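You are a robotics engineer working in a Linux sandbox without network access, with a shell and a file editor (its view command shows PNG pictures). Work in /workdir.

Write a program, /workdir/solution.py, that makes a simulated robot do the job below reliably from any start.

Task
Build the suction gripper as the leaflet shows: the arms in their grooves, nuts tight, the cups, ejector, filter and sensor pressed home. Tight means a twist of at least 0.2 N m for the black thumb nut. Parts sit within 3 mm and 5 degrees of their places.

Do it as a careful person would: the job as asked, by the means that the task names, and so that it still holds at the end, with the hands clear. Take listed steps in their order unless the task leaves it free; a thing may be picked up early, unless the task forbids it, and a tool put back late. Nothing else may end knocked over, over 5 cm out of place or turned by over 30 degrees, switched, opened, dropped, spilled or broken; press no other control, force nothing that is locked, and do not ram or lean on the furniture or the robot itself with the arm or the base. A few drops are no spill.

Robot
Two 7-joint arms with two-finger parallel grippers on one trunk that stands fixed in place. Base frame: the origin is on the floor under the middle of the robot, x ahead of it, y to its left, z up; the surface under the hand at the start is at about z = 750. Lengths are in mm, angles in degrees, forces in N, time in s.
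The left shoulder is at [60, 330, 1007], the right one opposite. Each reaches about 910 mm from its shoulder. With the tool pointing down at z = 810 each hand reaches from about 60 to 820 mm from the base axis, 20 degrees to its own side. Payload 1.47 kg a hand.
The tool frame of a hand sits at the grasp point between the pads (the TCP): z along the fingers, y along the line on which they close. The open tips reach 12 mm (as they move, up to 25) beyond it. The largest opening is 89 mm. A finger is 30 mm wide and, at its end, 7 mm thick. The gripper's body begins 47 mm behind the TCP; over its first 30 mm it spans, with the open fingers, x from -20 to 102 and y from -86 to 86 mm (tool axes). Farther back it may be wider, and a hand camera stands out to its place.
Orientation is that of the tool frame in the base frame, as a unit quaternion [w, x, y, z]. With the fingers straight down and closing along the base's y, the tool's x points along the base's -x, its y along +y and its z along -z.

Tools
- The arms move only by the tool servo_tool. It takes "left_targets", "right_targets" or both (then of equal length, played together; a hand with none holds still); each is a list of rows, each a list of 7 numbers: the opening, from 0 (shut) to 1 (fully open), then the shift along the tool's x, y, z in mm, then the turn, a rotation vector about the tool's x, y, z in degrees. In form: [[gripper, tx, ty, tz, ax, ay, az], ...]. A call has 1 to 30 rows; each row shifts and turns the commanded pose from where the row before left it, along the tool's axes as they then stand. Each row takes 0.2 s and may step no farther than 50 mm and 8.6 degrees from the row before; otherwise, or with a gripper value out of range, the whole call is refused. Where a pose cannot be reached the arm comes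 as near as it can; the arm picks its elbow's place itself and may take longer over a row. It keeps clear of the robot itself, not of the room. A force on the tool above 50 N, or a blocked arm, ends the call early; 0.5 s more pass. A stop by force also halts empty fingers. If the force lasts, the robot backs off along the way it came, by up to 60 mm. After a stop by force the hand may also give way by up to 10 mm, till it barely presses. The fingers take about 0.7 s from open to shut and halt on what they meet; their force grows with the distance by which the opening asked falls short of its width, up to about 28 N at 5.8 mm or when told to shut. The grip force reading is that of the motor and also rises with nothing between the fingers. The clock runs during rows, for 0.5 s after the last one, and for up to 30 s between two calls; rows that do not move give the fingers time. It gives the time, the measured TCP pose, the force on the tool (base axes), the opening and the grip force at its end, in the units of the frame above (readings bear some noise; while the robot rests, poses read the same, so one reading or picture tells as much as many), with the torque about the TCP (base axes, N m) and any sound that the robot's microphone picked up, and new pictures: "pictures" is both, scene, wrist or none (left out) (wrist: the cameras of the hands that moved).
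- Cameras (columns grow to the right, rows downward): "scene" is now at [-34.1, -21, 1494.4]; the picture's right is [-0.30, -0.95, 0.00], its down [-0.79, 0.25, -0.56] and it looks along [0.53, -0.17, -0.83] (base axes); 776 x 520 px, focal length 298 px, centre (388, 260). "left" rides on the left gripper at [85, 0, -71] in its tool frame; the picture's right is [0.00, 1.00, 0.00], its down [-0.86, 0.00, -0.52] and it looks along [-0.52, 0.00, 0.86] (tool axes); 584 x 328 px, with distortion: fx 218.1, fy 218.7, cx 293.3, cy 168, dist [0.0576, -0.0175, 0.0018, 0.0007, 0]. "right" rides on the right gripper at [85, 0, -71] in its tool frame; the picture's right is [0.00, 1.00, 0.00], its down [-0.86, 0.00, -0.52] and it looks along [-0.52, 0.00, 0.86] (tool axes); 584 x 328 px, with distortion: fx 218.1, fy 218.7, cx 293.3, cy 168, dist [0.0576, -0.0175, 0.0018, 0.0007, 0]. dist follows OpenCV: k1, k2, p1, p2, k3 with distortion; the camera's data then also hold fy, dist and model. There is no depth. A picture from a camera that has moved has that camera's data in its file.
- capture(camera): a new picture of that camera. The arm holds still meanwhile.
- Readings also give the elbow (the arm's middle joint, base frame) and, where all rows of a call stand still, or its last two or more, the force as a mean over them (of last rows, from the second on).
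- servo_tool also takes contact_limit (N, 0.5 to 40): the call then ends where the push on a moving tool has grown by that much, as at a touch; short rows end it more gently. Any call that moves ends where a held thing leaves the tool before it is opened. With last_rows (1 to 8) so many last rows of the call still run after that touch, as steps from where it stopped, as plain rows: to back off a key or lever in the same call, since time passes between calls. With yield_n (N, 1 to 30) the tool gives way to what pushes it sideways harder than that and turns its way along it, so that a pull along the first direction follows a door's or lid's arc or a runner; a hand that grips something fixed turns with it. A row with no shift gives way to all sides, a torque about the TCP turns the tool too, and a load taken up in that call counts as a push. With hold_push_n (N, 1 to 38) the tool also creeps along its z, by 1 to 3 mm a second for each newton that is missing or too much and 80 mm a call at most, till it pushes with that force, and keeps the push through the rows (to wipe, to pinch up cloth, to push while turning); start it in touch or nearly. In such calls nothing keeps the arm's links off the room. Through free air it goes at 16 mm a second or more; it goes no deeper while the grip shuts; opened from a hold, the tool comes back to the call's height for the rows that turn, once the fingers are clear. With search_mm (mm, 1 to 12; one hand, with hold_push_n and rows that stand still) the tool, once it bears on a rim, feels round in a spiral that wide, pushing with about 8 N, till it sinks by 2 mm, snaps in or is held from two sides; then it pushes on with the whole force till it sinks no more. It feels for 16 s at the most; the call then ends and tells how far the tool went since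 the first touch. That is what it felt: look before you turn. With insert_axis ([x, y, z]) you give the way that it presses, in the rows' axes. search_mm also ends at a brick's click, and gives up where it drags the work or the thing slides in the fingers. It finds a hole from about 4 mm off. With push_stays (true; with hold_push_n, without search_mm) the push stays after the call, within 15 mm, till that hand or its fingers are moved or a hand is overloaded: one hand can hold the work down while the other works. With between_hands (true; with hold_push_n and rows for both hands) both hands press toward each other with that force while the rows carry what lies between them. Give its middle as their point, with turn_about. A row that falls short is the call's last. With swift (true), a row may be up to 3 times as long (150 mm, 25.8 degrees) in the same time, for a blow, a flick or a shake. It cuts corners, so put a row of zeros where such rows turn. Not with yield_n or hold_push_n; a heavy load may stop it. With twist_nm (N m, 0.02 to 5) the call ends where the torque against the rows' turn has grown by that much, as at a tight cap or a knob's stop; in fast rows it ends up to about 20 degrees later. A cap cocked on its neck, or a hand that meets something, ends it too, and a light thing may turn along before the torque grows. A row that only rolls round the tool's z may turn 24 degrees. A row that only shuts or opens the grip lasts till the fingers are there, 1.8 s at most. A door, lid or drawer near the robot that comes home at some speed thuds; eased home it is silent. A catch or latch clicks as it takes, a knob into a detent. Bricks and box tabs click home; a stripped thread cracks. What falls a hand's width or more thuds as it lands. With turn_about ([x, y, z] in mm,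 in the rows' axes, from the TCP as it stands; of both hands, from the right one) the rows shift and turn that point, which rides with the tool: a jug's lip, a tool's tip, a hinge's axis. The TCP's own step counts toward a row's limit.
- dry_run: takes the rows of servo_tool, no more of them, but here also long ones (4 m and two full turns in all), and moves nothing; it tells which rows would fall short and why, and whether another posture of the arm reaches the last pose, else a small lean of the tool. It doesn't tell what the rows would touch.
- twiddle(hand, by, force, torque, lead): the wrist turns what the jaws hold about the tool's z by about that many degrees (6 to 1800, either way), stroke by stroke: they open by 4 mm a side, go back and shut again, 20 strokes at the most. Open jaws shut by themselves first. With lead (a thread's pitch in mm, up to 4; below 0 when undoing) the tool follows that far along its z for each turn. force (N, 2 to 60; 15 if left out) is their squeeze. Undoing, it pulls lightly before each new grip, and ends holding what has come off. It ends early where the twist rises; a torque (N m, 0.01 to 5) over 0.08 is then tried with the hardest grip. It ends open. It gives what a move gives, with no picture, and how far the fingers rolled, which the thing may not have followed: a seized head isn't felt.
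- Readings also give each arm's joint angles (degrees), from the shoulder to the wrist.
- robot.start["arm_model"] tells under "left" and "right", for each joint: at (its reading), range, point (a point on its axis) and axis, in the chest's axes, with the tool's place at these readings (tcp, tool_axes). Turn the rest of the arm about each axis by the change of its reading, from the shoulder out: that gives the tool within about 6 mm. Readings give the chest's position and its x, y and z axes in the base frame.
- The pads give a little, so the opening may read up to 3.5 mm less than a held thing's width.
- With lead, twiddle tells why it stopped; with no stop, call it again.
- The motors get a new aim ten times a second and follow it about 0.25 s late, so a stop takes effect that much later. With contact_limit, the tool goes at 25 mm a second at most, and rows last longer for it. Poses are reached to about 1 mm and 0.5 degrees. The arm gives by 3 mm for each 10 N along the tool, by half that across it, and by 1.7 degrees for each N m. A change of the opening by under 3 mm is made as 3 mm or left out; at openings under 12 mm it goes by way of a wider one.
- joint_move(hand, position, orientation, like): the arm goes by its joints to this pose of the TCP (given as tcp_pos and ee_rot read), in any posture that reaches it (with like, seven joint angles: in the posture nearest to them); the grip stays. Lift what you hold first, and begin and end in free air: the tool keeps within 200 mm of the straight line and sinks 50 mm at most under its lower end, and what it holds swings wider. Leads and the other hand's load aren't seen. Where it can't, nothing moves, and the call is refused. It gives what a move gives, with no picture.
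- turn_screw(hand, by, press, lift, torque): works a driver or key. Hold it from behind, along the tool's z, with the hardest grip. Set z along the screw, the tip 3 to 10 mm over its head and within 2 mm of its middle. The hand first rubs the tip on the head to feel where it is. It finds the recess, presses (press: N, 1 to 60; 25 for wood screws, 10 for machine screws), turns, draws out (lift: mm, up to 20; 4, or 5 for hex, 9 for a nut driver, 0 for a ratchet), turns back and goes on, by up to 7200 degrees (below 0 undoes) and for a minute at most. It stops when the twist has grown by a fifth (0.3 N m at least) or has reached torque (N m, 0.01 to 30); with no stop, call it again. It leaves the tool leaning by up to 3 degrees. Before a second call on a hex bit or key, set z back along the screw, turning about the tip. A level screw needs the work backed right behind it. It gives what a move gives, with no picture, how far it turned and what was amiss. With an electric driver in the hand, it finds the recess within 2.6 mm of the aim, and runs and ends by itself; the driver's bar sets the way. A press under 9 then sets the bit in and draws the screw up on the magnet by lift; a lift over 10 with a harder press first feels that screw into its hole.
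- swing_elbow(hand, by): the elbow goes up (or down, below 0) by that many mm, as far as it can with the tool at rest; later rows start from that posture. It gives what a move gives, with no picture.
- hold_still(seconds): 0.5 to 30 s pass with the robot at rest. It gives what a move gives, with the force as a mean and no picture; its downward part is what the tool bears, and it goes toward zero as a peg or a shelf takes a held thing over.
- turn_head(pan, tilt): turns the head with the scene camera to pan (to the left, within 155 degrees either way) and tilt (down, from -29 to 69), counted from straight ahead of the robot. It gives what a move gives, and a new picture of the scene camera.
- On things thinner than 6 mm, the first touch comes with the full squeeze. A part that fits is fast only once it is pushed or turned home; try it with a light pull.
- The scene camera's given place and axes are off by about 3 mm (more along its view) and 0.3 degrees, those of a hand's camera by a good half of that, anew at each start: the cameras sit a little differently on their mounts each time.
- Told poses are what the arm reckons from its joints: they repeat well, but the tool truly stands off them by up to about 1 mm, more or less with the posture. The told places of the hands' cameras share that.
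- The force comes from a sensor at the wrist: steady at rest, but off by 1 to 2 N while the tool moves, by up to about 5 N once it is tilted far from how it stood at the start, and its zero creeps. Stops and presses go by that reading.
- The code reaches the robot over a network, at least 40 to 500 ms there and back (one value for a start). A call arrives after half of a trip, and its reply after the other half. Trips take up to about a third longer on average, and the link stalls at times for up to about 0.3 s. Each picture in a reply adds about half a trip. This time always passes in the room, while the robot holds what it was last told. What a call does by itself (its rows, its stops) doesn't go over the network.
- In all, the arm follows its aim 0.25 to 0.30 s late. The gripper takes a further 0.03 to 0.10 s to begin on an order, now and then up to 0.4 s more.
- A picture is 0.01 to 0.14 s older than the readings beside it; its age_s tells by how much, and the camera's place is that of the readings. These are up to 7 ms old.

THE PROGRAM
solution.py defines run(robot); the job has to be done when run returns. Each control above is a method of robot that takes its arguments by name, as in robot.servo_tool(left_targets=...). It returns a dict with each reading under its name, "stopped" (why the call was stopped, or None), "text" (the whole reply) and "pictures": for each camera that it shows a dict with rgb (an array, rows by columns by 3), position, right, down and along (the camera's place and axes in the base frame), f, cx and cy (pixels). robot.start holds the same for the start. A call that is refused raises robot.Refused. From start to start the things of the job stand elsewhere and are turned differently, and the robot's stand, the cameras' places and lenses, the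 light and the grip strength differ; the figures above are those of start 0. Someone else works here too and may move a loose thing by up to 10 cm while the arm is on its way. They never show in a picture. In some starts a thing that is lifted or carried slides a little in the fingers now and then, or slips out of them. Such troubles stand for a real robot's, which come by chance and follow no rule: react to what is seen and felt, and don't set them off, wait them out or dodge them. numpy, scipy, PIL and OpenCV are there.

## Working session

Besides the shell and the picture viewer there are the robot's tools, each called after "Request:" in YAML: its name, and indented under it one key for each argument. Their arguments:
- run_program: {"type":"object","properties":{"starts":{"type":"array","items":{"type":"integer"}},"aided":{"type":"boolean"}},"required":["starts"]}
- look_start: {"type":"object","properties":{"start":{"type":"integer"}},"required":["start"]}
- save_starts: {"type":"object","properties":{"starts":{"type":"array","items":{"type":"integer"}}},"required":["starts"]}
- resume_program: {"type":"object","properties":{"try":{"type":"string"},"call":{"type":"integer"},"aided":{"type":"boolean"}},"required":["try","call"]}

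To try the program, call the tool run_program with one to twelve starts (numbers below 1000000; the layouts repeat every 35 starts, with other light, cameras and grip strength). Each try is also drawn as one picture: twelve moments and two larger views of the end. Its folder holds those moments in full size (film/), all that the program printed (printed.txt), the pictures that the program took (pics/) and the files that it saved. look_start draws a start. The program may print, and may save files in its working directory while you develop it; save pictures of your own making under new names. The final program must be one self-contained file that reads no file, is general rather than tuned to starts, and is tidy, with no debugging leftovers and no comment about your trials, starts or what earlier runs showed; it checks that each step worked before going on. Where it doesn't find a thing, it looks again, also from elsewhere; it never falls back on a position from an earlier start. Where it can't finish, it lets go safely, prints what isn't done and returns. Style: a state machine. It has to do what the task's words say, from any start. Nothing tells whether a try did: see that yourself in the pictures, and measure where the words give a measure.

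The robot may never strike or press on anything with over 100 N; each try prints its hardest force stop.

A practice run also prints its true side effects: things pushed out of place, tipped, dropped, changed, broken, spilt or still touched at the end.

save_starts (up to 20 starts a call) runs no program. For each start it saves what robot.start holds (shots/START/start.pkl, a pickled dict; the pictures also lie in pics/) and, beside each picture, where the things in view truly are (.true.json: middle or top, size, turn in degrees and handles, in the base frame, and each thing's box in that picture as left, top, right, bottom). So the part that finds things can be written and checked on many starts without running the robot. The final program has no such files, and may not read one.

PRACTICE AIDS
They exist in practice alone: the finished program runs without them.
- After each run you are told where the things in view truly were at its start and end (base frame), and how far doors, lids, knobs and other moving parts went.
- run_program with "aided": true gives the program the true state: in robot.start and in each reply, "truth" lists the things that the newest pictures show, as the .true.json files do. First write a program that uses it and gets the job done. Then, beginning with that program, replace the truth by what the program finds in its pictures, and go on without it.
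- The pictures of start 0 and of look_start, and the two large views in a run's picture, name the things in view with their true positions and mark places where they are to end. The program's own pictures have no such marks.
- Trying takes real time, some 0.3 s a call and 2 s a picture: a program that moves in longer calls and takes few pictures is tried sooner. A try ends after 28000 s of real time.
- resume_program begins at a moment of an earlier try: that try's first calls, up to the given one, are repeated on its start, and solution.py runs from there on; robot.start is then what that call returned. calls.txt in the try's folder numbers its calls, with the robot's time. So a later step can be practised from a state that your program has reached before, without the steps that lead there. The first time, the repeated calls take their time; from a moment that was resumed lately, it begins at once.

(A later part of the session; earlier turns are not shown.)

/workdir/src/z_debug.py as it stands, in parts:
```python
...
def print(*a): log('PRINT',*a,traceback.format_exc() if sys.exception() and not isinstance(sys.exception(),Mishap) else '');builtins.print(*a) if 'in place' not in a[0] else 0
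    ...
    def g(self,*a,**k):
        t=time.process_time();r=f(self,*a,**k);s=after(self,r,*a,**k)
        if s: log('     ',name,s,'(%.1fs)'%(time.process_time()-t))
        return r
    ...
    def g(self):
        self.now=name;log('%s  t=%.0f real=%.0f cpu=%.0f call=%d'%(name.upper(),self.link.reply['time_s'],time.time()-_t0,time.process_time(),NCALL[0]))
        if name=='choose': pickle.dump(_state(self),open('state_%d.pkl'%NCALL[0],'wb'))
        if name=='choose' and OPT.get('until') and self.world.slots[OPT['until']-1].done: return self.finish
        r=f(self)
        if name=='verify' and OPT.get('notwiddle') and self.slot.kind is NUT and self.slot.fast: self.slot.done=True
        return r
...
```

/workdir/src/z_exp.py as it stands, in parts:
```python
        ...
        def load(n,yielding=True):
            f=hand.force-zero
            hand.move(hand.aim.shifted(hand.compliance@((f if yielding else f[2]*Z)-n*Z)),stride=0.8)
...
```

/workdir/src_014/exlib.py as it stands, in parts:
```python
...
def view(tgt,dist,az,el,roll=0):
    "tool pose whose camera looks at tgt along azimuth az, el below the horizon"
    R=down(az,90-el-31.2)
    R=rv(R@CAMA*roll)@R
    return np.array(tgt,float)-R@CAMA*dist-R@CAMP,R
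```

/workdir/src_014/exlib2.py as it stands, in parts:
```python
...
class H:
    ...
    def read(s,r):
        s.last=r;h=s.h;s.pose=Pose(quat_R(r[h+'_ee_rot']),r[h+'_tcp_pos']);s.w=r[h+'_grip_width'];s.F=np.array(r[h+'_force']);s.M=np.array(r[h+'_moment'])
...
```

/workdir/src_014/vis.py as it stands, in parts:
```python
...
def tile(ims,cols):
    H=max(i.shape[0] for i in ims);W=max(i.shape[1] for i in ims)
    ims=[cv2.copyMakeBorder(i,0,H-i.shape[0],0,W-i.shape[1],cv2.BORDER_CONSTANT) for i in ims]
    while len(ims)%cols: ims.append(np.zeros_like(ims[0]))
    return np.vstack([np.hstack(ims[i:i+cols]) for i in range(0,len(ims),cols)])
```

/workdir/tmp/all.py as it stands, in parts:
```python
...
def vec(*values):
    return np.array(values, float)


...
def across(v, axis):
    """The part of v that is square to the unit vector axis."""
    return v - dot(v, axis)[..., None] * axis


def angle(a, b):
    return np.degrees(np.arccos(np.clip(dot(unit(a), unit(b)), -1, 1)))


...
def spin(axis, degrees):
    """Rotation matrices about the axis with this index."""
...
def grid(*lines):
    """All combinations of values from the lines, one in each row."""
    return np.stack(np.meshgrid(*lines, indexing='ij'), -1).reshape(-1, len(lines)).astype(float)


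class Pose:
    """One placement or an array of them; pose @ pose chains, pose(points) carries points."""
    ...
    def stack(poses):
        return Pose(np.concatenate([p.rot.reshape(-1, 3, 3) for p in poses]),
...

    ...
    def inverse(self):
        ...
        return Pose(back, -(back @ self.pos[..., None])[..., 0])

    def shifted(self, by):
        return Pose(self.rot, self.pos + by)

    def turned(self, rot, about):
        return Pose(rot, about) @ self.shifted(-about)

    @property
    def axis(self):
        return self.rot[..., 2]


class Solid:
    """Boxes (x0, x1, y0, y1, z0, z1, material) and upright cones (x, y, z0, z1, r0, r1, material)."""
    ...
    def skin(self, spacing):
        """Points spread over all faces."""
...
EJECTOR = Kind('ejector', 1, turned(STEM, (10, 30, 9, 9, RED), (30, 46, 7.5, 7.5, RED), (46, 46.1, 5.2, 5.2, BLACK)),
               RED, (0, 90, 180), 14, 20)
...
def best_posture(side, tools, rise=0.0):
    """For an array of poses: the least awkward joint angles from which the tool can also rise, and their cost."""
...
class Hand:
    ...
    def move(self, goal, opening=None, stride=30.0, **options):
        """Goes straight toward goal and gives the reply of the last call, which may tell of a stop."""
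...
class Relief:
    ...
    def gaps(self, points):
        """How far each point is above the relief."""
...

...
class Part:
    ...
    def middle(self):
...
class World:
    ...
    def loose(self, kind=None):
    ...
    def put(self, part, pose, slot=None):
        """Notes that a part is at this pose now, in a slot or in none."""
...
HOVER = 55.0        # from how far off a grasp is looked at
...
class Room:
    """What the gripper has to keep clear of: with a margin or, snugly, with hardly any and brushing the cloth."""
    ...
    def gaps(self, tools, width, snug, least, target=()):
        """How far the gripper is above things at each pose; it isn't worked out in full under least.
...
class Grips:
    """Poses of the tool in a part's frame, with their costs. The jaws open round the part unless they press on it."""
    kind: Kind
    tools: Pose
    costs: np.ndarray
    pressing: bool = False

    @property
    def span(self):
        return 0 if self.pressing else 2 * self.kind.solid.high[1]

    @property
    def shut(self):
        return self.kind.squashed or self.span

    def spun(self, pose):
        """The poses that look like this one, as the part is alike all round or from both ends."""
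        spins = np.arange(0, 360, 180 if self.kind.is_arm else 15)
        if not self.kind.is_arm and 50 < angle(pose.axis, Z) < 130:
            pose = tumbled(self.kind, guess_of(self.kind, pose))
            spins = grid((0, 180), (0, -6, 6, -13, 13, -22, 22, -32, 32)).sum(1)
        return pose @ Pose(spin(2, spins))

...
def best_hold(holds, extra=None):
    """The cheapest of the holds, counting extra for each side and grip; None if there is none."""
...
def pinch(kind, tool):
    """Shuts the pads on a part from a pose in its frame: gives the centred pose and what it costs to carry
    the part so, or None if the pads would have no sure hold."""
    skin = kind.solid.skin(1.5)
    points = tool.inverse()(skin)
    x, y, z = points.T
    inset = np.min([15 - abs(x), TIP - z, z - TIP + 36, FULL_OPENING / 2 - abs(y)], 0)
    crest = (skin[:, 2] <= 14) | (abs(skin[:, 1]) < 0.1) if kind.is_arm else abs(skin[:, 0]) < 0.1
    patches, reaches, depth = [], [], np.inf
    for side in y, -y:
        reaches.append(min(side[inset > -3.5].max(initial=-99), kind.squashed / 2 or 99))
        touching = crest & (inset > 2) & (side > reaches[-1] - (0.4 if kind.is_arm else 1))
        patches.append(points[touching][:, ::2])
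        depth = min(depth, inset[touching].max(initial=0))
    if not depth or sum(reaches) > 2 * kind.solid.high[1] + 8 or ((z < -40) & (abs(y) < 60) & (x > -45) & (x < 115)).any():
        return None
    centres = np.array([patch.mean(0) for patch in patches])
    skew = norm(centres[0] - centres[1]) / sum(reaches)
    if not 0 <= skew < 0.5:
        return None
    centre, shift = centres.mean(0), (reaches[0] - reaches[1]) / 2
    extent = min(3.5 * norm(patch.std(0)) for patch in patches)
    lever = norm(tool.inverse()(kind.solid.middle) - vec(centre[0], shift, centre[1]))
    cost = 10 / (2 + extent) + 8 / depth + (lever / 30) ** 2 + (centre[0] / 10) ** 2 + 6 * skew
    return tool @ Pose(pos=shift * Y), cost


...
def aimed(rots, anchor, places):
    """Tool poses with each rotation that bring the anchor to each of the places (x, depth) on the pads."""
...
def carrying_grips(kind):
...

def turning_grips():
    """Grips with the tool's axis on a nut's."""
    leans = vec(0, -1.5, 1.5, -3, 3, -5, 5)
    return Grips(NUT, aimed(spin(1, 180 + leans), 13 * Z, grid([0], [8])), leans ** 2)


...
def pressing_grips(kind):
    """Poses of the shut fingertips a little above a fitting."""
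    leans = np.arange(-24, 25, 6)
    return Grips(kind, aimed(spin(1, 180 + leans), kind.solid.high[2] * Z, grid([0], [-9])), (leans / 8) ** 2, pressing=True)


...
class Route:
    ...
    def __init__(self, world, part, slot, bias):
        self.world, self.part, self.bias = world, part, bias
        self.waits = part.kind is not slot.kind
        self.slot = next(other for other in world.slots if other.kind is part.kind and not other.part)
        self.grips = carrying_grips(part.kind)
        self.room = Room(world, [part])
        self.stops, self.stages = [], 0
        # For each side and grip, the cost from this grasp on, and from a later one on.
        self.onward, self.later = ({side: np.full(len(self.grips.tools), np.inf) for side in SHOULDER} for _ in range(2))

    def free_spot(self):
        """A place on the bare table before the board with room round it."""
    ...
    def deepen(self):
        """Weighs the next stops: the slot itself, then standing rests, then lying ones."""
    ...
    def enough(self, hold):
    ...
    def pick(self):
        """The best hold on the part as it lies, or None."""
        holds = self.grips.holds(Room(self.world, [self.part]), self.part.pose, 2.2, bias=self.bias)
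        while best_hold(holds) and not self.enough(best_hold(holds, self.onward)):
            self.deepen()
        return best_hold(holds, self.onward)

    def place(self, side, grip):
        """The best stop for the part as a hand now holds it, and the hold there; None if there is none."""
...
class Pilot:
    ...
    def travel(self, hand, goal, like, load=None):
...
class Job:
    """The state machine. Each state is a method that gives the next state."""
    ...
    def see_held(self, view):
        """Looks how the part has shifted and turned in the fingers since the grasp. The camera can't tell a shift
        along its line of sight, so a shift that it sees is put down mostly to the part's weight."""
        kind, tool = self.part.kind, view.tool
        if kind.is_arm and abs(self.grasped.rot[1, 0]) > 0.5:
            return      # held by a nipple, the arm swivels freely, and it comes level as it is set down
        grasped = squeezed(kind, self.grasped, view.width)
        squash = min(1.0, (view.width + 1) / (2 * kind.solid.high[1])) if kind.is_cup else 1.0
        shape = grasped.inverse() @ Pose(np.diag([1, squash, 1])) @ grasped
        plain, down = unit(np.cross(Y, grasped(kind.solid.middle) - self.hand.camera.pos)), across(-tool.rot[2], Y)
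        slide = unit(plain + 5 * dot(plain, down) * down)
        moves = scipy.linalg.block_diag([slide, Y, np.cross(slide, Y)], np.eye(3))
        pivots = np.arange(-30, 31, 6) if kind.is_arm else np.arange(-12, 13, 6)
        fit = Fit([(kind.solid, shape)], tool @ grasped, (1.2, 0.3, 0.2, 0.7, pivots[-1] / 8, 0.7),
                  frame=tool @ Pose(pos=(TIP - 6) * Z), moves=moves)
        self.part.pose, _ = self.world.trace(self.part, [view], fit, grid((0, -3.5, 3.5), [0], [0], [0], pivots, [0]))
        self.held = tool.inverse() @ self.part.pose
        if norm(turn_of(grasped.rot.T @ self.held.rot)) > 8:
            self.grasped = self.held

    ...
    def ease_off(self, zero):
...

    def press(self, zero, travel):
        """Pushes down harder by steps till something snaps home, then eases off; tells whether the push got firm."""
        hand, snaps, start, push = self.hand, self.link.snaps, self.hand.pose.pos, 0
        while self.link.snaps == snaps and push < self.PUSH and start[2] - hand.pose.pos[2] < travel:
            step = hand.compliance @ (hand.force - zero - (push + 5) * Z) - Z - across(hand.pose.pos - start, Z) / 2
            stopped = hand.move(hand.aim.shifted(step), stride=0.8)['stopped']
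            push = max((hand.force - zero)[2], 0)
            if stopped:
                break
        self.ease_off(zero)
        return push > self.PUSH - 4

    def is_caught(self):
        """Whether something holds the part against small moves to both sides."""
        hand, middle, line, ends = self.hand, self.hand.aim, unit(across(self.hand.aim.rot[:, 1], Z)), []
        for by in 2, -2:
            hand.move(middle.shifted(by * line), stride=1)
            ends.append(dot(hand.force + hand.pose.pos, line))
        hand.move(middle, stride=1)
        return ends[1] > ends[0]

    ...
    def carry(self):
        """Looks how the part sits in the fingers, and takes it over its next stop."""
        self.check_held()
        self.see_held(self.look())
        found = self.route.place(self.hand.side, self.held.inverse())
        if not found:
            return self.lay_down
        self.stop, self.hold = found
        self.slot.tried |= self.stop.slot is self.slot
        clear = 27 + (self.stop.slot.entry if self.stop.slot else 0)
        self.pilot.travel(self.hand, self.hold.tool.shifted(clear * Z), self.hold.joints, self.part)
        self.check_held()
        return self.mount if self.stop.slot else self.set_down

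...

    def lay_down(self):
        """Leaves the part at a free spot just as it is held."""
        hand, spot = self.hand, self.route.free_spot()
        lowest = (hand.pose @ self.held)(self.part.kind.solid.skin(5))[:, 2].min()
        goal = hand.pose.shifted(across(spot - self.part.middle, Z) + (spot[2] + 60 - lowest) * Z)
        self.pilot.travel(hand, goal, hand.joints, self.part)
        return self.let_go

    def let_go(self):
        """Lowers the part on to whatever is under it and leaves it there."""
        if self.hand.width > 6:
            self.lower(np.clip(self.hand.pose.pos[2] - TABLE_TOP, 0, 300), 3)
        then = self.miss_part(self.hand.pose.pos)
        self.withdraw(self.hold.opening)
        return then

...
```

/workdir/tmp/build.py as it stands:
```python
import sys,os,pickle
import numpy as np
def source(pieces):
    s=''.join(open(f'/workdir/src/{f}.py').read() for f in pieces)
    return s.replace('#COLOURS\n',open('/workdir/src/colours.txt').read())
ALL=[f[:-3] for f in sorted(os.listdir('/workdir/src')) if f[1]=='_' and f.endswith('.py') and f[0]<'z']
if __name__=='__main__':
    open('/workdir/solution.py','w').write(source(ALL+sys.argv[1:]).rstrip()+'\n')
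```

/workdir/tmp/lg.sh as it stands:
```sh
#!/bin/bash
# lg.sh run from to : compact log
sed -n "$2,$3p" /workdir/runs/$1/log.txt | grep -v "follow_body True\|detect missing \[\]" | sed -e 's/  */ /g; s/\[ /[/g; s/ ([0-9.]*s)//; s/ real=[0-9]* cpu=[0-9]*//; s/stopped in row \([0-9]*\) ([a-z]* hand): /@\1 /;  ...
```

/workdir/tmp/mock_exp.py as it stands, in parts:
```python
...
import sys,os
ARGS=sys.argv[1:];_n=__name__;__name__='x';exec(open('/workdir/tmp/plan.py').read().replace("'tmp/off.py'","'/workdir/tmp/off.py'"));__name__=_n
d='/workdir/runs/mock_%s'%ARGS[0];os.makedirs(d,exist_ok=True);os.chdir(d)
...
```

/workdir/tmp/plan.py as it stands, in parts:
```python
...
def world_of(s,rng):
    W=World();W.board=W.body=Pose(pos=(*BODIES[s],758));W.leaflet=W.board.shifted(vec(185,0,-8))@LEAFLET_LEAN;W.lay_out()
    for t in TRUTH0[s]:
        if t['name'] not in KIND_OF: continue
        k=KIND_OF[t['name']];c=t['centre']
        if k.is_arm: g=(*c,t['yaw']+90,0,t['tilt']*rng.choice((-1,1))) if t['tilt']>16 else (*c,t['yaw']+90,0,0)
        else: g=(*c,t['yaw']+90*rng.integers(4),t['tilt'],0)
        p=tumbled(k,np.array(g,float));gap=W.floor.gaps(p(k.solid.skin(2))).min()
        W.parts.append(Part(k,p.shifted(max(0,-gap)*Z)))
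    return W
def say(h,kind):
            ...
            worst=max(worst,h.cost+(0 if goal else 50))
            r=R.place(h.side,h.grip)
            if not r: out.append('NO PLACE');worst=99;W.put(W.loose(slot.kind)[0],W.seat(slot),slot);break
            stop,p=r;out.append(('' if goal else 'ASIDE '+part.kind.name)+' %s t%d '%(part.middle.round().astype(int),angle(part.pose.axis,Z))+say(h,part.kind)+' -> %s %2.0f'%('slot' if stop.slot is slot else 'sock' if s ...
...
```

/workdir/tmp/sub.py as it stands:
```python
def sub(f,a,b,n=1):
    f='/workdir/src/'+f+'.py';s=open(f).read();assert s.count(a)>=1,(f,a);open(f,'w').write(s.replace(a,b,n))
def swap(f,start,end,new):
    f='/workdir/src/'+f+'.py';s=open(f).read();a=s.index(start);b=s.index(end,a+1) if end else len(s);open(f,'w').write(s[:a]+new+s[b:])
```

```bash
cd /workdir && python - <<'E'
exec(open('/workdir/tmp/sub.py').read())
sub('f_plan','''    """Poses of the tool in a part's frame, with their costs. The jaws open round the part unless they press on it."""
    kind: Kind
    tools: Pose
    costs: np.ndarray
    pressing: bool = False

    @property
    def span(self):
        return 0 if self.pressing else 2 * self.kind.solid.high[1]

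    @property
    def shut(self):
        return self.kind.squashed or self.span
''','''    """Poses of the tool in a part's frame, with their costs."""
    kind: Kind
    tools: Pose
    costs: np.ndarray
    span: float = None      # what the jaws open round, if not the part's width

    def __post_init__(self):
        self.span = self.kind.width if self.span is None else self.span
        self.shut = self.kind.squashed or self.span
''')
sub('f_plan',"(leans / 8) ** 2, pressing=True)","(leans / 8) ** 2, span=0)")
sub('f_plan',"sum(reaches) > 2 * kind.solid.high[1] + 8","sum(reaches) > kind.width + 8")
sub('g_job',"(view.width + 1) / (2 * kind.solid.high[1])","(view.width + 1) / kind.width")
sub('b_models','''    @property
    def is_arm(self):''','''    @property
    def width(self):
        return 2 * self.solid.high[1]

    @property
    def is_arm(self):''')
sub('f_plan','''def turning_grips():''','''def endwise_grips(kind):
    """Grips on both ends of a part that lies."""
    leans, places = np.arange(-60, 61, 15), grid(np.arange(-10, 11, 5), (4, 6, 9))
    rots = np.concatenate([spin(2, leans) @ np.array([sign * Y, sign * Z, X]).T for sign in (1, -1)])
    costs = np.tile((places[:, 0] / 6) ** 2 + 12 / places[:, 1], len(rots))
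    return Grips(kind, aimed(rots, kind.solid.middle, places), costs, span=kind.solid.high[2])


def turning_grips():''')
sub('f_plan','''        """The best hold on the part as it lies, or None."""
        holds = self.grips.holds(Room(self.world, [self.part]), self.part.pose, 2.2, bias=self.bias)
        while best_hold(holds) and not self.enough(best_hold(holds, self.onward)):
            self.deepen()
        return best_hold(holds, self.onward)
''','''        """The best hold on the part as it lies. Failing that, one that only serves to lay it elsewhere, or None."""
        kind, room = self.part.kind, Room(self.world, [self.part])
        holds = self.grips.holds(room, self.part.pose, 2.2, bias=self.bias)
        while best_hold(holds) and not self.enough(best_hold(holds, self.onward)):
            self.deepen()
        hold = best_hold(holds, self.onward)
        self.leads_on = bool(hold)
        hold = hold or best_hold(holds)
        if not hold and not kind.is_arm:
            hold = best_hold(endwise_grips(kind).holds(room, self.part.pose, 2.2, bias=self.bias))
        return hold
''')
sub('f_plan',"        self.stops, self.stages = [], 0\n","        self.stops, self.stages, self.leads_on = [], 0, True\n")
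sub('g_job',"        found = self.route.place(self.hand.side, self.held.inverse())\n","        found = self.route.leads_on and self.route.place(self.hand.side, self.held.inverse())\n")
swap('g_job','    def lay_down(self):','    def let_go(self):','''    def lay_down(self):
        """Leaves the part at a free spot, tilted just as it is held."""
        hand, spot, yaws = self.hand, self.route.free_spot(), np.arange(-150, 181, 30)
        pose = hand.pose @ self.held
        under = vec(*pose(self.part.kind.solid.middle)[:2], pose(self.part.kind.solid.skin(5))[:, 2].min())
        tools = Pose(spin(2, yaws), spot + 60 * Z) @ hand.pose.shifted(-under)
        joints, costs = best_posture(hand.side, tools, -60)
        best = (costs + abs(yaws) / 30).argmin()
        self.part.pose = pose
        self.pilot.travel(hand, tools[best], joints[best], self.part)
        return self.let_go

''')
s=open('tmp/plan.py').read()
s=s.replace("            r=R.place(h.side,h.grip)\n","            if not R.leads_on: out.append('RESCUE %s '%part.middle.round()+say(h,part.kind));worst=99;W.put(part,part.pose.shifted(across(R.free_spot()-part.middle,Z)+(750-part.pose(part.kind.solid.skin(2))[:,2].min())*Z));continue\n            r=R.place(h.side,h.grip)\n")
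s=s.replace("t['yaw']+90*rng.integers(4),t['tilt'],0)","t['yaw']+90+180*rng.integers(2),t['tilt'],0)")
open('tmp/plan.py','w').write(s)
E
(MINC=45 python tmp/plan.py '[32,1]' 1 > tmp/a.txt 2>&1 & MINC=45 python tmp/plan.py '[25,33]' 1 > tmp/b.txt 2>&1; wait); cat tmp/a.txt tmp/b.txt | sed 's/  */ /g' | cut -c1-330; grep -n "pick orange" runs/014_start36/log.txt | head -8 | cut -c1-200
```

```text
blue cup 1394; orange cup 1135; ejector 1424; sensor 1374; long arm 1480; short arm 1071; thumb nut 1253; filter 1501; [494, 696, 20] 3.724086046218872
layout 32 [ 640. -120.]
 left arm | [729 48 780] t0 r lean30 a 30 op42 c20.0 -> rest0 30 |RESCUE [ 726. -169. 767.] r lean 0 a 90 op68 c 2.9 | [671 238 788] t0 l lean 0 a 0 op42 c 2.8 -> slot 0 7s
layout 1 [ 640. -120.]
 left arm |ASIDE blue cup [ 769 -157 774] t0 r lean30 a 30 op52 c16.4 -> rest0 30 | [717 237 780] t0 l lean 0 a 0 op42 c 3.7 -> slot 0 7s
blue cup 1394; orange cup 1135; ejector 1424; sensor 1374; long arm 1480; short arm 1071; thumb nut 1253; filter 1501; [494, 696, 20] 3.6779446601867676
layout 25 [640. -20.]
 left arm |ASIDE blue cup [762 -96 774] t0 l lean30 a 30 op52 c16.4 -> rest0 30 | [633 319 789] t25 l lean26 a 0 op31 c 8.6 -> slot 0 6s
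 ejector |(none [ 855. -252. 759.]) |NO PICK |F l6 1s
layout 33 [640. -70.]
 left arm | [645 72 768] t90 l lean15 a 90 op42 c46.3 -> rest90 15 |ASIDE ejector [ 546 -147 767] t90 r lean 0 a 90 op25 c35.8 -> rest90 6 | [663 269 788] t0 l lean 0 a 0 op42 c 2.7 -> slot 0 19s
 far cup of the left arm |RESCUE [ 816. -105. 771.] r lean27 a150 op52 c 5.8 | [400 0 771] t156 r lean36 a120 op52 c32.6 -> rest95 25 | [400 0 763] t83 l lean53 a 30 op52 c16.2 -> slot 30 13s
1037:      pick orange cup [ 790.1 -468.4  762.7] -> far cup of the middle arm stages 1: right c8.4 lean 15 alpha 15 roll 0 open 58 at [ 785.2 -468.5  786.5] (0.6s)
1044:      pick orange cup [ 790.1 -468.2  762.8] -> far cup of the middle arm stages 1: right c6.2 lean 16 alpha 15 roll 0 open 58 at [ 784.9 -467.7  786.6] (0.2s)
1103:      pick orange cup [ 577.1 -504.6  762.3] -> near cup of the middle arm stages 3: right c38.4 lean 22 alpha 90 roll 0 open 43 at [ 577.1 -506.4  785.7] (5.0s)
1110:      pick orange cup [ 577.5 -504.   762.3] -> near cup of the middle arm stages 3: right c35.7 lean 22 alpha 90 roll 0 open 43 at [ 577.4 -507.   782.9] (0.2s)
1134:      pick orange cup [400.    0.  762.3] -> near cup of the middle arm stages 1: right c12.8 lean 53 alpha 15 roll 6 open 58 at [382.8  11.2 782.1] (0.8s)
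1140:      pick orange cup [400.8  -0.7 762.7] -> near cup of the middle arm stages 1: right c10.5 lean 55 alpha 15 roll 6 open 58 at [382.8  10.3 782. ] (0.2s)
```

```bash
cd /workdir && python - <<'E'
import cv2,json,glob,numpy as np
ims=[]
for s,n in (25,'ejector'),(9,'ejector'),(33,'blue'):
    f=glob.glob(f'shots/{s}/pics/*scene.png')[0];T=json.load(open(f.replace('.png','.true.json')));T=T if isinstance(T,list) else T.get('things',T)
    t=[t for t in T if n in t['name']][0];b=[v for k,v in t.items() if 'box' in k][0];im=cv2.imread(f)
    cx,cy=int((b[0]+b[2])/2),int((b[1]+b[3])/2);ims.append(cv2.resize(im[max(cy-35,0):cy+35,cx-45:cx+45],(450,350),interpolation=cv2.INTER_CUBIC));print(t)
cv2.imwrite('tmp/o.png',np.hstack(ims))
E
```

```text
{'name': 'red ejector', 'centre': [855.0, -252.0, 759.0], 'size': [18.0, 18.0, 46.0], 'yaw': -7.0, 'tilt': 90, 'foot_top_z': [750.0, 768.0], 'box': [419, 251, 432, 256]}
{'name': 'red ejector', 'centre': [805.0, -107.0, 759.0], 'size': [18.0, 18.0, 46.0], 'yaw': -104.0, 'tilt': 90, 'foot_top_z': [750.0, 768.0], 'box': [344, 205, 361, 212]}Traceback (most recent call last):
  File "<stdin>", line 5, in <module>
IndexError: list index out of range
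```

View /workdir/tmp/o.png

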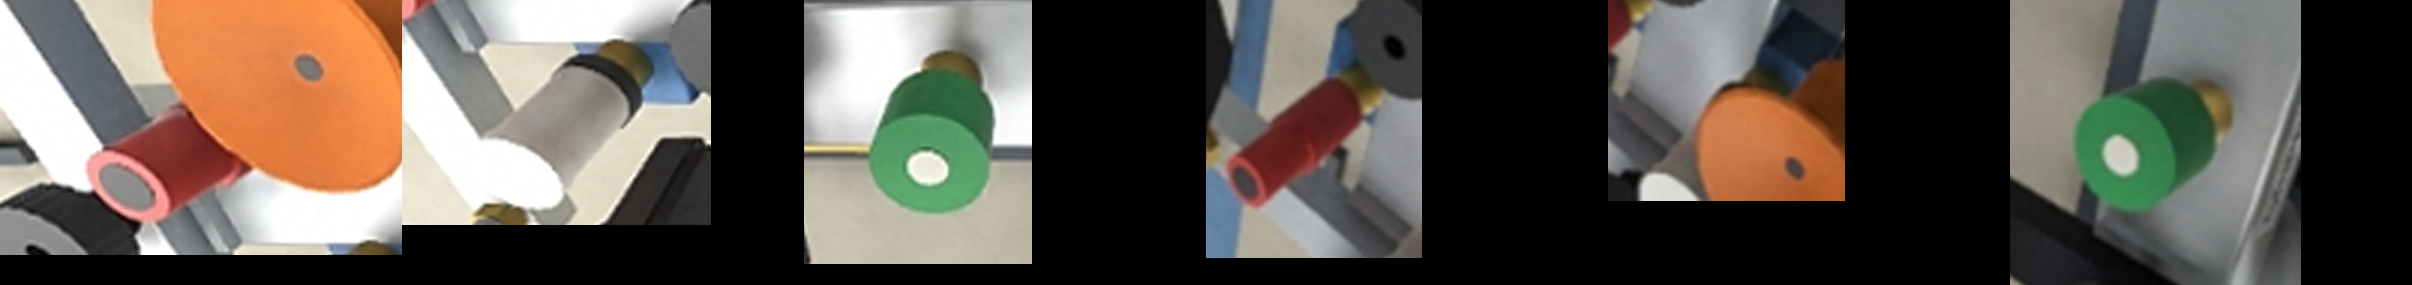

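```bash
cd /workdir && cat > tmp/t17.py <<'E'
import sys;sys.argv=['x'];__name__='m'
exec(open('tmp/plan.py').read())
for f in sorted(glob.glob('runs/014_*/'))[:12]:
    d=pickle.load(open(sorted(glob.glob(f+'state_*.pkl'))[0],'rb'));print(f[9:-1],(d['leaflet'][1]-d['board'][1]).round(),end=' ')
W=world_of(25,np.random.default_rng(0));p=W.loose(EJECTOR)[0];room=Room(W,[p])
for G in carrying_grips(EJECTOR),endwise_grips(EJECTOR):
    tools=Pose.stack([G.spun(p.pose)[:,None]@G.tools]);lean,roll=angle(tools.axis,-Z),abs(90-angle(tools.rot[...,1],Z))
    tools=tools[(lean<61.5)&(roll<36)];c=best_posture('right',tools,HOVER)[1];ok=np.isfinite(c);print(len(tools),ok.sum())
    if ok.any():
        t=tools[ok];g=room.gaps(t,G.span+7,True,-99);i=np.argsort(-g)[:5];print(g[i],angle(t.axis,-Z)[i],(90-angle(t.rot[...,1],Z))[i],c[ok][i])
E
python tmp/t17.py
```

```text
start13 [181. -16.  -8.] start16 [198. -15.  -8.] start20 [158.  12.  -8.] start27 [181.  41.  -8.] start30 [173.  97.  -8.] start32 [197. -66.  -8.] start34 [195.   2.  -8.] start35 [186.   2.  -8.] start36 [186. -46.  -8.] start43 [194.  -2.  -8.] start46 [181. -20.  -7.] start58 [178.   2.  -8.] 8464 973
[-1.24 -1.24 -1.67 -3.21 -3.46] [22.   22.   36.59 32.   36.59] [-22.  22. -22.  32. -22.] [1.18 0.9  0.55 0.53 0.61]
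2010 672
[-56.17 -56.17 -56.19 -56.19 -56.24] [60. 60. 54. 54. 52.] [-0.  0. -0.  0.  0.] [2.65 3.07 2.74 2.98 2.94]
```

```bash
cd /workdir && cat tmp/mock.py | cut -c1-220
```

```text
# crude kinematic stand-in for the robot, to catch coding errors: python tmp/mock.py layout [seed] [slip chance]
import sys,os
ARGS=sys.argv[1:];_n=__name__;__name__='x';exec(open('/workdir/tmp/plan.py').read().replace("'tmp/off.py'","'/workdir/tmp/off.py'"));__name__=_n
d='/workdir/runs/mock_%s'%ARGS[0];os.makedirs(d,exist_ok=True);os.chdir(d)
exec(open('/workdir/src/z_debug.py').read().replace("eval(open('/workdir/tmp/opt.txt').read())","{}"))
class Mock:
    class Refused(Exception): pass
    def __init__(s,layout,seed,slip):
        s.rng=np.random.default_rng(seed);s.W=world_of(layout,s.rng);s.slip=slip;s.t=0;s.snapped=set()
        s.aim={'left':Pose(DOWN,(446,125,1028)),'right':Pose(DOWN,(418,-199,1084))};s.pose=dict(s.aim)
        s.q={k:best_posture(k,p[None])[0][0] for k,p in s.aim.items()};s.w={k:88.8 for k in s.aim};s.held={k:None for k in s.aim};s.f={k:0 for k in s.aim}
        s.start=s.reply()
    def reply(s,stopped=None,text=''):
        r=dict(time_s=s.t,stopped=stopped,text=text)
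        for k,p in s.pose.items():
            r.update({k+'_tcp_pos':p.pos.tolist(),k+'_ee_rot':np.roll(Rotation.from_matrix(np.array(p.rot)).as_quat(),1).tolist(),k+'_force':[0,0,s.f[k]],k+'_grip_width':round(s.w[k],1),k+'_joint angles':s.q[k].tolist()}
        return r
    def slot_under(s,part):
        for sl in s.W.slots+s.W.sockets:
            if (sl.kind is part.kind or sl.kind is None and part.kind in FITTINGS) and sl.part in(None,part):
                off=s.W.seat(sl).inverse()@part.pose
                if norm(off.pos[:2])<2.5 and angle(off.axis,Z)<10 and off.pos[2]<sl.entry+30: return sl
    def gap(s,part):
        sl=s.slot_under(part)
        if sl: return part.pose.pos[2]-s.W.seat(sl).pos[2]-(0 if part in s.snapped else sl.slack),sl
        return s.W.floor.plus(s.W.things([part,SURROUNDINGS,KIT_BOARD,LEAFLET])).gaps(part.pose(part.kind.solid.skin(3))).min(),None
    def release(s,k,wild=False):
        part,_=s.held[k];s.held[k]=None;g,sl=s.gap(part)
        if sl: s.W.put(part,s.W.seat(sl).shifted((0 if part in s.snapped else sl.slack)*Z),sl);return
        q=guess_of(part.kind,part.pose)
        if wild: q+=s.rng.normal(size=6)*(20,20,0,40,60*(not part.kind.is_arm),40*part.kind.is_arm)
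        if not part.kind.is_arm: q=guess_of(part.kind,tumbled(part.kind,q))
        s.W.put(part,tumbled(part.kind,at_rest(part.kind,q[None])[0]));s.W.put(part,part.pose.shifted(-s.gap(part)[0]*Z))
    def place(s,k):
        s.pose[k]=s.aim[k];s.f[k]=0;part=None
        if s.held[k]: part,rel=s.held[k];part.pose=s.aim[k]@rel;g,sl=s.gap(part) if part.pose.pos[2]<900 else (9,None)
        elif s.w[k]<3:
            tip=s.aim[k](TIP*Z);near=[p for p in s.W.parts if p.kind in FITTINGS and p.slot and norm((p.pose.pos-tip)[:2])<12]
            if near: part=near[0];sl=part.slot;g=tip[2]-part.pose.pos[2]-part.kind.solid.high[2]
        if part and g<0:
            s.pose[k]=s.aim[k].shifted(-g*Z);s.f[k]=-g/0.7
            if s.held[k]: part.pose=s.pose[k]@rel
            if s.f[k]>20 and sl in s.W.slots and part not in s.snapped and (part.kind.is_cup or part.kind in FITTINGS):
                s.snapped.add(part)
                if not s.held[k]: s.W.put(part,s.W.seat(sl),sl)
                s.place(k);return 'heard: snap'
        return ''
    def grip(s,k,w):
        if s.held[k]:
            if w>s.w[k]+1: s.release(k);s.w[k]=w
            return
        if w<s.w[k]-1:
            for p in s.W.parts:
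                pts=s.pose[k].inverse()(p.pose(p.kind.solid.skin(1.5)));m=(abs(pts[:,0])<15)&(pts[:,2]<TIP)&(pts[:,2]>-11)&(abs(pts[:,1])<s.w[k]/2+1)
                if m.any() and np.ptp(pts[m,1])>w:
                    rel=(s.pose[k].inverse()@p.pose).shifted(-Y*(pts[m,1].max()+pts[m,1].min())/2);s.w[k]=np.ptp(pts[m,1]);s.held[k]=(p,rel);s.W.put(p,p.pose);return
        s.w[k]=w
    def maybe_slip(s,k):
        if s.held[k] and s.held[k][0] not in s.snapped and s.rng.random()<s.slip:
            log('MOCK SLIP');s.release(k,True);s.w[k]=0;return True
    def servo_tool(s,left_targets=None,right_targets=None,contact_limit=None,**kw):
        k='left' if left_targets else 'right';rows=left_targets or right_targets;f0=s.f[k];text='';stop=None
        assert len(rows)<=30
        for row in rows:
            assert norm(np.array(row[1:4]))<=50 and norm(np.array(row[4:]))<=8.6 and 0<=row[0]<=1
            s.t+=.2;s.aim[k]=s.aim[k]@Pose(turn(np.array(row[4:],float)),row[1:4]);s.grip(k,row[0]*88.8);text+=s.place(k)
            if contact_limit and s.f[k]-f0>contact_limit: stop='touch';text+=" on the row's line";break
        q=postures_near(k,s.pose[k][None],s.q[k])
        if len(q): s.q[k]=q[0]
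        else: log('MOCK no posture')
        if s.f[k]==0 and s.maybe_slip(k): stop='the held thing left the tool'
        return s.reply(stop,text)
    def joint_move(s,hand,position,orientation,like):
        s.t+=3;s.aim[hand]=Pose(Rotation.from_quat(np.roll(orientation,-1)).as_matrix(),position);s.q[hand]=np.array(like);s.place(hand)
        return s.reply('the held thing left the tool' if s.maybe_slip(hand) else None)
    def twiddle(s,hand,**kw):
        for sl in s.W.mounted():
            if sl.kind is NUT and norm((sl.part.pose.pos-s.pose[hand].pos)[:2])<3: s.snapped.add(sl.part);s.W.put(sl.part,s.W.seat(sl),sl)
        s.aim[hand]=s.aim[hand].shifted(-5*Z);s.w[hand]=39;s.place(hand);return s.reply('torque')
    def capture(s,camera):
        cam=s.pose[camera]@CAMERA_MOUNT;h=FakeHand(camera);h.width=s.w[camera]
        pic=dict(rgb=np.zeros((328,584,3),np.uint8),position=cam.pos,right=cam.rot[:,0],down=cam.rot[:,1],along=cam.rot[:,2],f=218.,cx=292.,cy=164.)
        v=View(h,pic);v.focal=218.;p=Patch(v,s.W.things()+[(fingers(h.width),v.tool)],jaws_hide=False)
        pts=p.rays*np.minimum(p.depth,3000)[...,None];n=unit(np.cross(np.gradient(pts,axis=0),np.gradient(pts,axis=1)))
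        im=usual_rgb(p.material)*(.85+.2*abs(n@unit(vec(.3,.2,1))))[...,None]
        pic['rgb']=np.clip(cv2.GaussianBlur(im,(0,0),.6)+s.rng.normal(size=im.shape)*1.5,0,255).astype(np.uint8)
        r=s.reply();r['pictures']={camera:pic};names={v:k for k,v in KIND_OF.items()}
        r['truth']=[dict(name=names[p.kind],centre=p.middle,tilt=round(angle(p.pose.axis,Z)),yaw=0) for p in s.W.parts];return r
M=Mock(int(ARGS[0]),int(ARGS[1]) if len(ARGS)>1 else 0,float(ARGS[2]) if len(ARGS)>2 else 0);run(M)
builtins.print('mock mounted',len(M.W.mounted()),'fast',len(M.snapped),'calls',NCALL,'looks',NLOOK)
```

```bash
cd /workdir && sed -i 's/^M=Mock(/Job.is_caught=lambda self:True\nM=Mock(/' tmp/mock.py && python - <<'E'
s=open('/workdir/tmp/mock.py').read()
s=s.replace("s.pose[k]=s.aim[k].shifted(-g*Z);s.f[k]=-g/0.7","soft=bool(sl and sl.snaps and s.held[k] and part not in s.snapped);s.pose[k]=s.aim[k].shifted(-g*Z*(1-.3*soft));s.f[k]=-g/0.7*(1-.3*soft)")
open('/workdir/tmp/mock.py','w').write(s)
E
(timeout 500 python tmp/mock.py 32 1 > tmp/a.txt 2>&1 & timeout 500 python tmp/mock.py 22 2 0.01 > tmp/b.txt 2>&1; wait); tail -n 12 tmp/a.txt tmp/b.txt | cut -c1-200
```

```text
==> tmp/a.txt <==
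the blue cup met nothing at its place.
the blue cup met nothing at its place.
the blue cup met nothing at its place.
the blue cup met nothing at its place.
the blue cup met nothing at its place.
the blue cup met nothing at its place.
the blue cup met nothing at its place.
the blue cup met nothing at its place.
the blue cup met nothing at its place.
the blue cup met nothing at its place.
Not done: far cup of the left arm, near cup of the left arm, far cup of the right arm, near cup of the right arm, far cup of the middle arm, near cup of the middle arm, ejector, filter, sensor.
mock mounted 6 fast 4 calls [1086] looks [270]

==> tmp/b.txt <==
the blue cup met nothing at its place.
the blue cup met nothing at its place.
the blue cup met nothing at its place.
the blue cup met nothing at its place.
the blue cup met nothing at its place.
the blue cup met nothing at its place.
the blue cup met nothing at its place.
the blue cup met nothing at its place.
the blue cup met nothing at its place.
the blue cup met nothing at its place.
Not done: near cup of the right arm, far cup of the middle arm, near cup of the middle arm, ejector, filter, sensor.
mock mounted 8 fast 7 calls [1290] looks [316]
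```

```bash
cd /workdir; n=$(grep -n "met nothing" runs/mock_32/log.txt | head -1 | cut -d: -f1); tmp/lg.sh mock_32 $((n-22)) $((n+2)) 170
```

```text
 #379 joint r T3.0 p [713.4 -9.9 934.8] F [0 0 0] w 30.0 
MOUNT t=464 call=379
 #380 look 90
 follow_arm [0.5 0.6 -0.1] -0.4
 trace blue cup q3.0 est [718.2 -8.2 913.4] tilt 1.1 yaw -105.8 | true err [0.2 0.1 0.4] tilt 1 yaw 0
 #381 r n3 d[0.3 -0.7 -15. ] T0.6 p [713.6 -10.6 919.9] F [0 0 0] w 30.0 
 line_up off 0.70
 #382 look 91
 follow_arm [0.6 0.5 -0.1] -0.6
 trace blue cup q3.0 est [718.4 -8.8 898.5] tilt 1.1 yaw -90.8 | true err [0.2 0.1 0.4] tilt 1 yaw 0
 #383 r n2 d[-0. -0.4 -8.2] T0.4 p [713.6 -10.9 911.6] F [0 0 0] w 30.0 
 line_up off 0.46
 #384 look 92
 follow_arm [0.7 0.5 -0.1] -0.6
 trace blue cup q3.0 est [718.5 -9.2 890.2] tilt 1.1 yaw -107.5 | true err [0.2 0.1 0.4] tilt 1 yaw 0
 #385 r n1 d[0.1 0. -0. ] T0.2 p [713.7 -10.9 911.6] F [0 0 0] w 30.0 
 line_up off 0.11
INSERT t=465 call=385
 #386 r n8 d[0. 0. -10.8] T1.6 p [713.7 -10.9 900.8] F [0 0 0] w 30.0 
PRINT the blue cup met nothing at its place. 
RECOVER t=467 call=386
 #387 r n6 d[0.1 -0.2 15. ] T1.2 p [713.8 -11.1 915.8] F [0 0 0] w 30.0 
```

```bash
cd /workdir && grep -n "snap\|PRINT\|^INSERT" runs/mock_32/log.txt | head -24 | cut -c1-150; n=$(grep -n "snap" runs/mock_32/log.txt | head -1 | cut -d: -f1); tmp/lg.sh mock_32 $((n-14)) $((n+14)) 170
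```

```text
64:INSERT  t=59 real=39 cpu=40 call=42
77:PRINT The left arm is in place. 
154:INSERT  t=125 real=55 cpu=57 call=92
168:PRINT The right arm is in place. 
262:INSERT  t=195 real=77 cpu=77 call=153
276:PRINT The middle arm is in place. 
315:INSERT  t=229 real=83 cpu=82 call=181
356:PRINT The left nut is in place. 
395:INSERT  t=282 real=90 cpu=90 call=228
434:PRINT The right nut is in place. 
473:INSERT  t=330 real=97 cpu=97 call=273
514:PRINT The middle nut is in place. 
556:INSERT  t=384 real=104 cpu=104 call=320
564:  #328 servo r n8 d[-0.3 -0.1 -5.8] T1.6 p [710.9 -12.  910.2] F [ 0.   0.  36.1] w 30.0 heard: snap
672:INSERT  t=465 real=115 cpu=115 call=385
674:PRINT the blue cup met nothing at its place. 
702:INSERT  t=474 real=116 cpu=116 call=396
704:PRINT the blue cup met nothing at its place. 
777:INSERT  t=532 real=125 cpu=125 call=435
779:PRINT the blue cup met nothing at its place. 
807:INSERT  t=541 real=127 cpu=127 call=446
809:PRINT the blue cup met nothing at its place. 
883:INSERT  t=600 real=136 cpu=136 call=486
885:PRINT the blue cup met nothing at its place. 
 #319 look 78
 follow_arm [0.5 0.4 -0.1] -0.5
 trace blue cup q3.0 est [718.5 -8.8 890.3] tilt 0.8 yaw -73.6 | true err [0.2 0.1 0.3] tilt 1 yaw 0
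 #320 r n1 d[-0.2 -0.2 -0. ] T0.2 p [712.9 -11. 914.1] F [0 0 0] w 30.0 
 line_up off 0.29
INSERT t=384 call=320
 #321 r n8 d[0. -0. -10.8] T1.4 p [712.9 -11. 907.3] F [0. 0. 3.7] w 30.0 on the row's line
 #322 r n1 d[-0. -0. -0.3] T0.2 p [712.8 -11. 907.2] F [0. 0. 4.] w 30.0 
 #323 r n4 d[-0.4 -0.2 -2.9] T0.8 p [712.4 -11.2 906.3] F [0. 0. 6.9] w 30.0 
 #324 r n3 d[-0.3 -0.2 -2. ] T0.6 p [712.1 -11.4 905.7] F [0. 0. 8.9] w 30.0 
 #325 r n4 d[0.6 0.3 2.7] T0.8 p [712.7 -11.1 906.5] F [0. 0. 6.2] w 30.0 
 #326 r n8 d[-1. -0.5 -5.8] T1.6 p [711.7 -11.6 904.8] F [0. 0. 12.] w 30.0 
 #327 r n8 d[-0.5 -0.3 -5.8] T1.6 p [711.1 -11.9 903.1] F [0. 0. 17.7] w 30.0 
 #328 r n8 d[-0.3 -0.1 -5.8] T1.6 p [710.9 -12. 910.2] F [0. 0. 36.1] w 30.0 heard: snap
 #329 r n30 d[3.5 1.9 23.4] T6.0 p [714.4 -10.2 908.4] F [0 0 0] w 30.0 
 #330 r n14 d[1.6 0.9 10.9] T2.8 p [716. -9.3 919.3] F [0 0 0] w 30.0 
 #331 look 79
 follow_arm [0.6 0.5 -0.1] -0.5
 trace blue cup q3.1 est [719.6 -8.4 893.1] tilt 2.2 yaw 40.5 | true err [-1.8 -0.9 -2. ] tilt 1 yaw 0
 follow_part far cup of the left arm [0.6 0.2 16.1] 3.0
 #332 r n3 d[-1.3 -1.6 -0.1] T0.6 p [714.7 -10.9 919.1] F [0 0 0] w 30.0 
 #333 look 80
 follow_arm [0.7 0.5 -0.1] -0.5
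 trace blue cup q3.1 est [719. -9.1 892.7] tilt 0.9 yaw -112.1 | true err [-1.9 -0.9 -2.5] tilt 4 yaw 0
 follow_part far cup of the left arm [0.5 0.1 15.8] 0.2
 #334 r n1 d[0. 0. 0.] T0.2 p [714.7 -10.9 919.1] F [0 0 0] w 52.0 
```

```bash
cd /workdir && python - <<'E'
exec(open('/workdir/tmp/sub.py').read())
s=open('/workdir/tmp/mock.py').read()
s=s.replace("soft=bool(sl and sl.snaps and s.held[k] and part not in s.snapped);s.pose[k]=s.aim[k].shifted(-g*Z*(1-.3*soft));s.f[k]=-g/0.7*(1-.3*soft)","s.pose[k]=s.aim[k].shifted(-g*Z);s.f[k]=-g/0.7")
s=s.replace("Job.is_caught=lambda self:True\n","Job.is_caught=lambda self:True\n_probe=Job.probe;Job.probe=lambda self,*a:_probe(self,*a) or True\n")
open('/workdir/tmp/mock.py','w').write(s)
swap('g_job','    def press(self, zero, travel):','    def is_caught(self):','''    def press(self, zero, travel):
        """Pushes down harder by steps till something snaps home, then eases off; tells whether the push got firm."""
        hand, snaps, start, stopped = self.hand, self.link.snaps, self.hand.pose.pos, False
        while True:
            push, gone = max((hand.force - zero)[2], 0), hand.pose.pos - start
            if stopped or self.link.snaps > snaps or push > self.PUSH or -gone[2] > travel:
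                break
            step = hand.compliance @ (hand.force - zero - (push + 5) * Z) - Z - across(gone, Z) / 2
            stopped = hand.move(hand.aim.shifted(step), stride=0.8)['stopped']
        self.ease_off(zero)
        return push > self.PUSH - 4

''')
E
timeout 400 python tmp/mock.py 26 1 2>&1 | tail -4; echo "dict(sim_limit=3300,real_limit=6600)" > tmp/opt.txt; python tmp/build.py z_debug
```

```text
the blue cup met nothing at its place.
the blue cup met nothing at its place.
Not done: near cup of the right arm, far cup of the middle arm, near cup of the middle arm, ejector, filter, sensor.
mock mounted 9 fast 7 calls [1103] looks [286]
```

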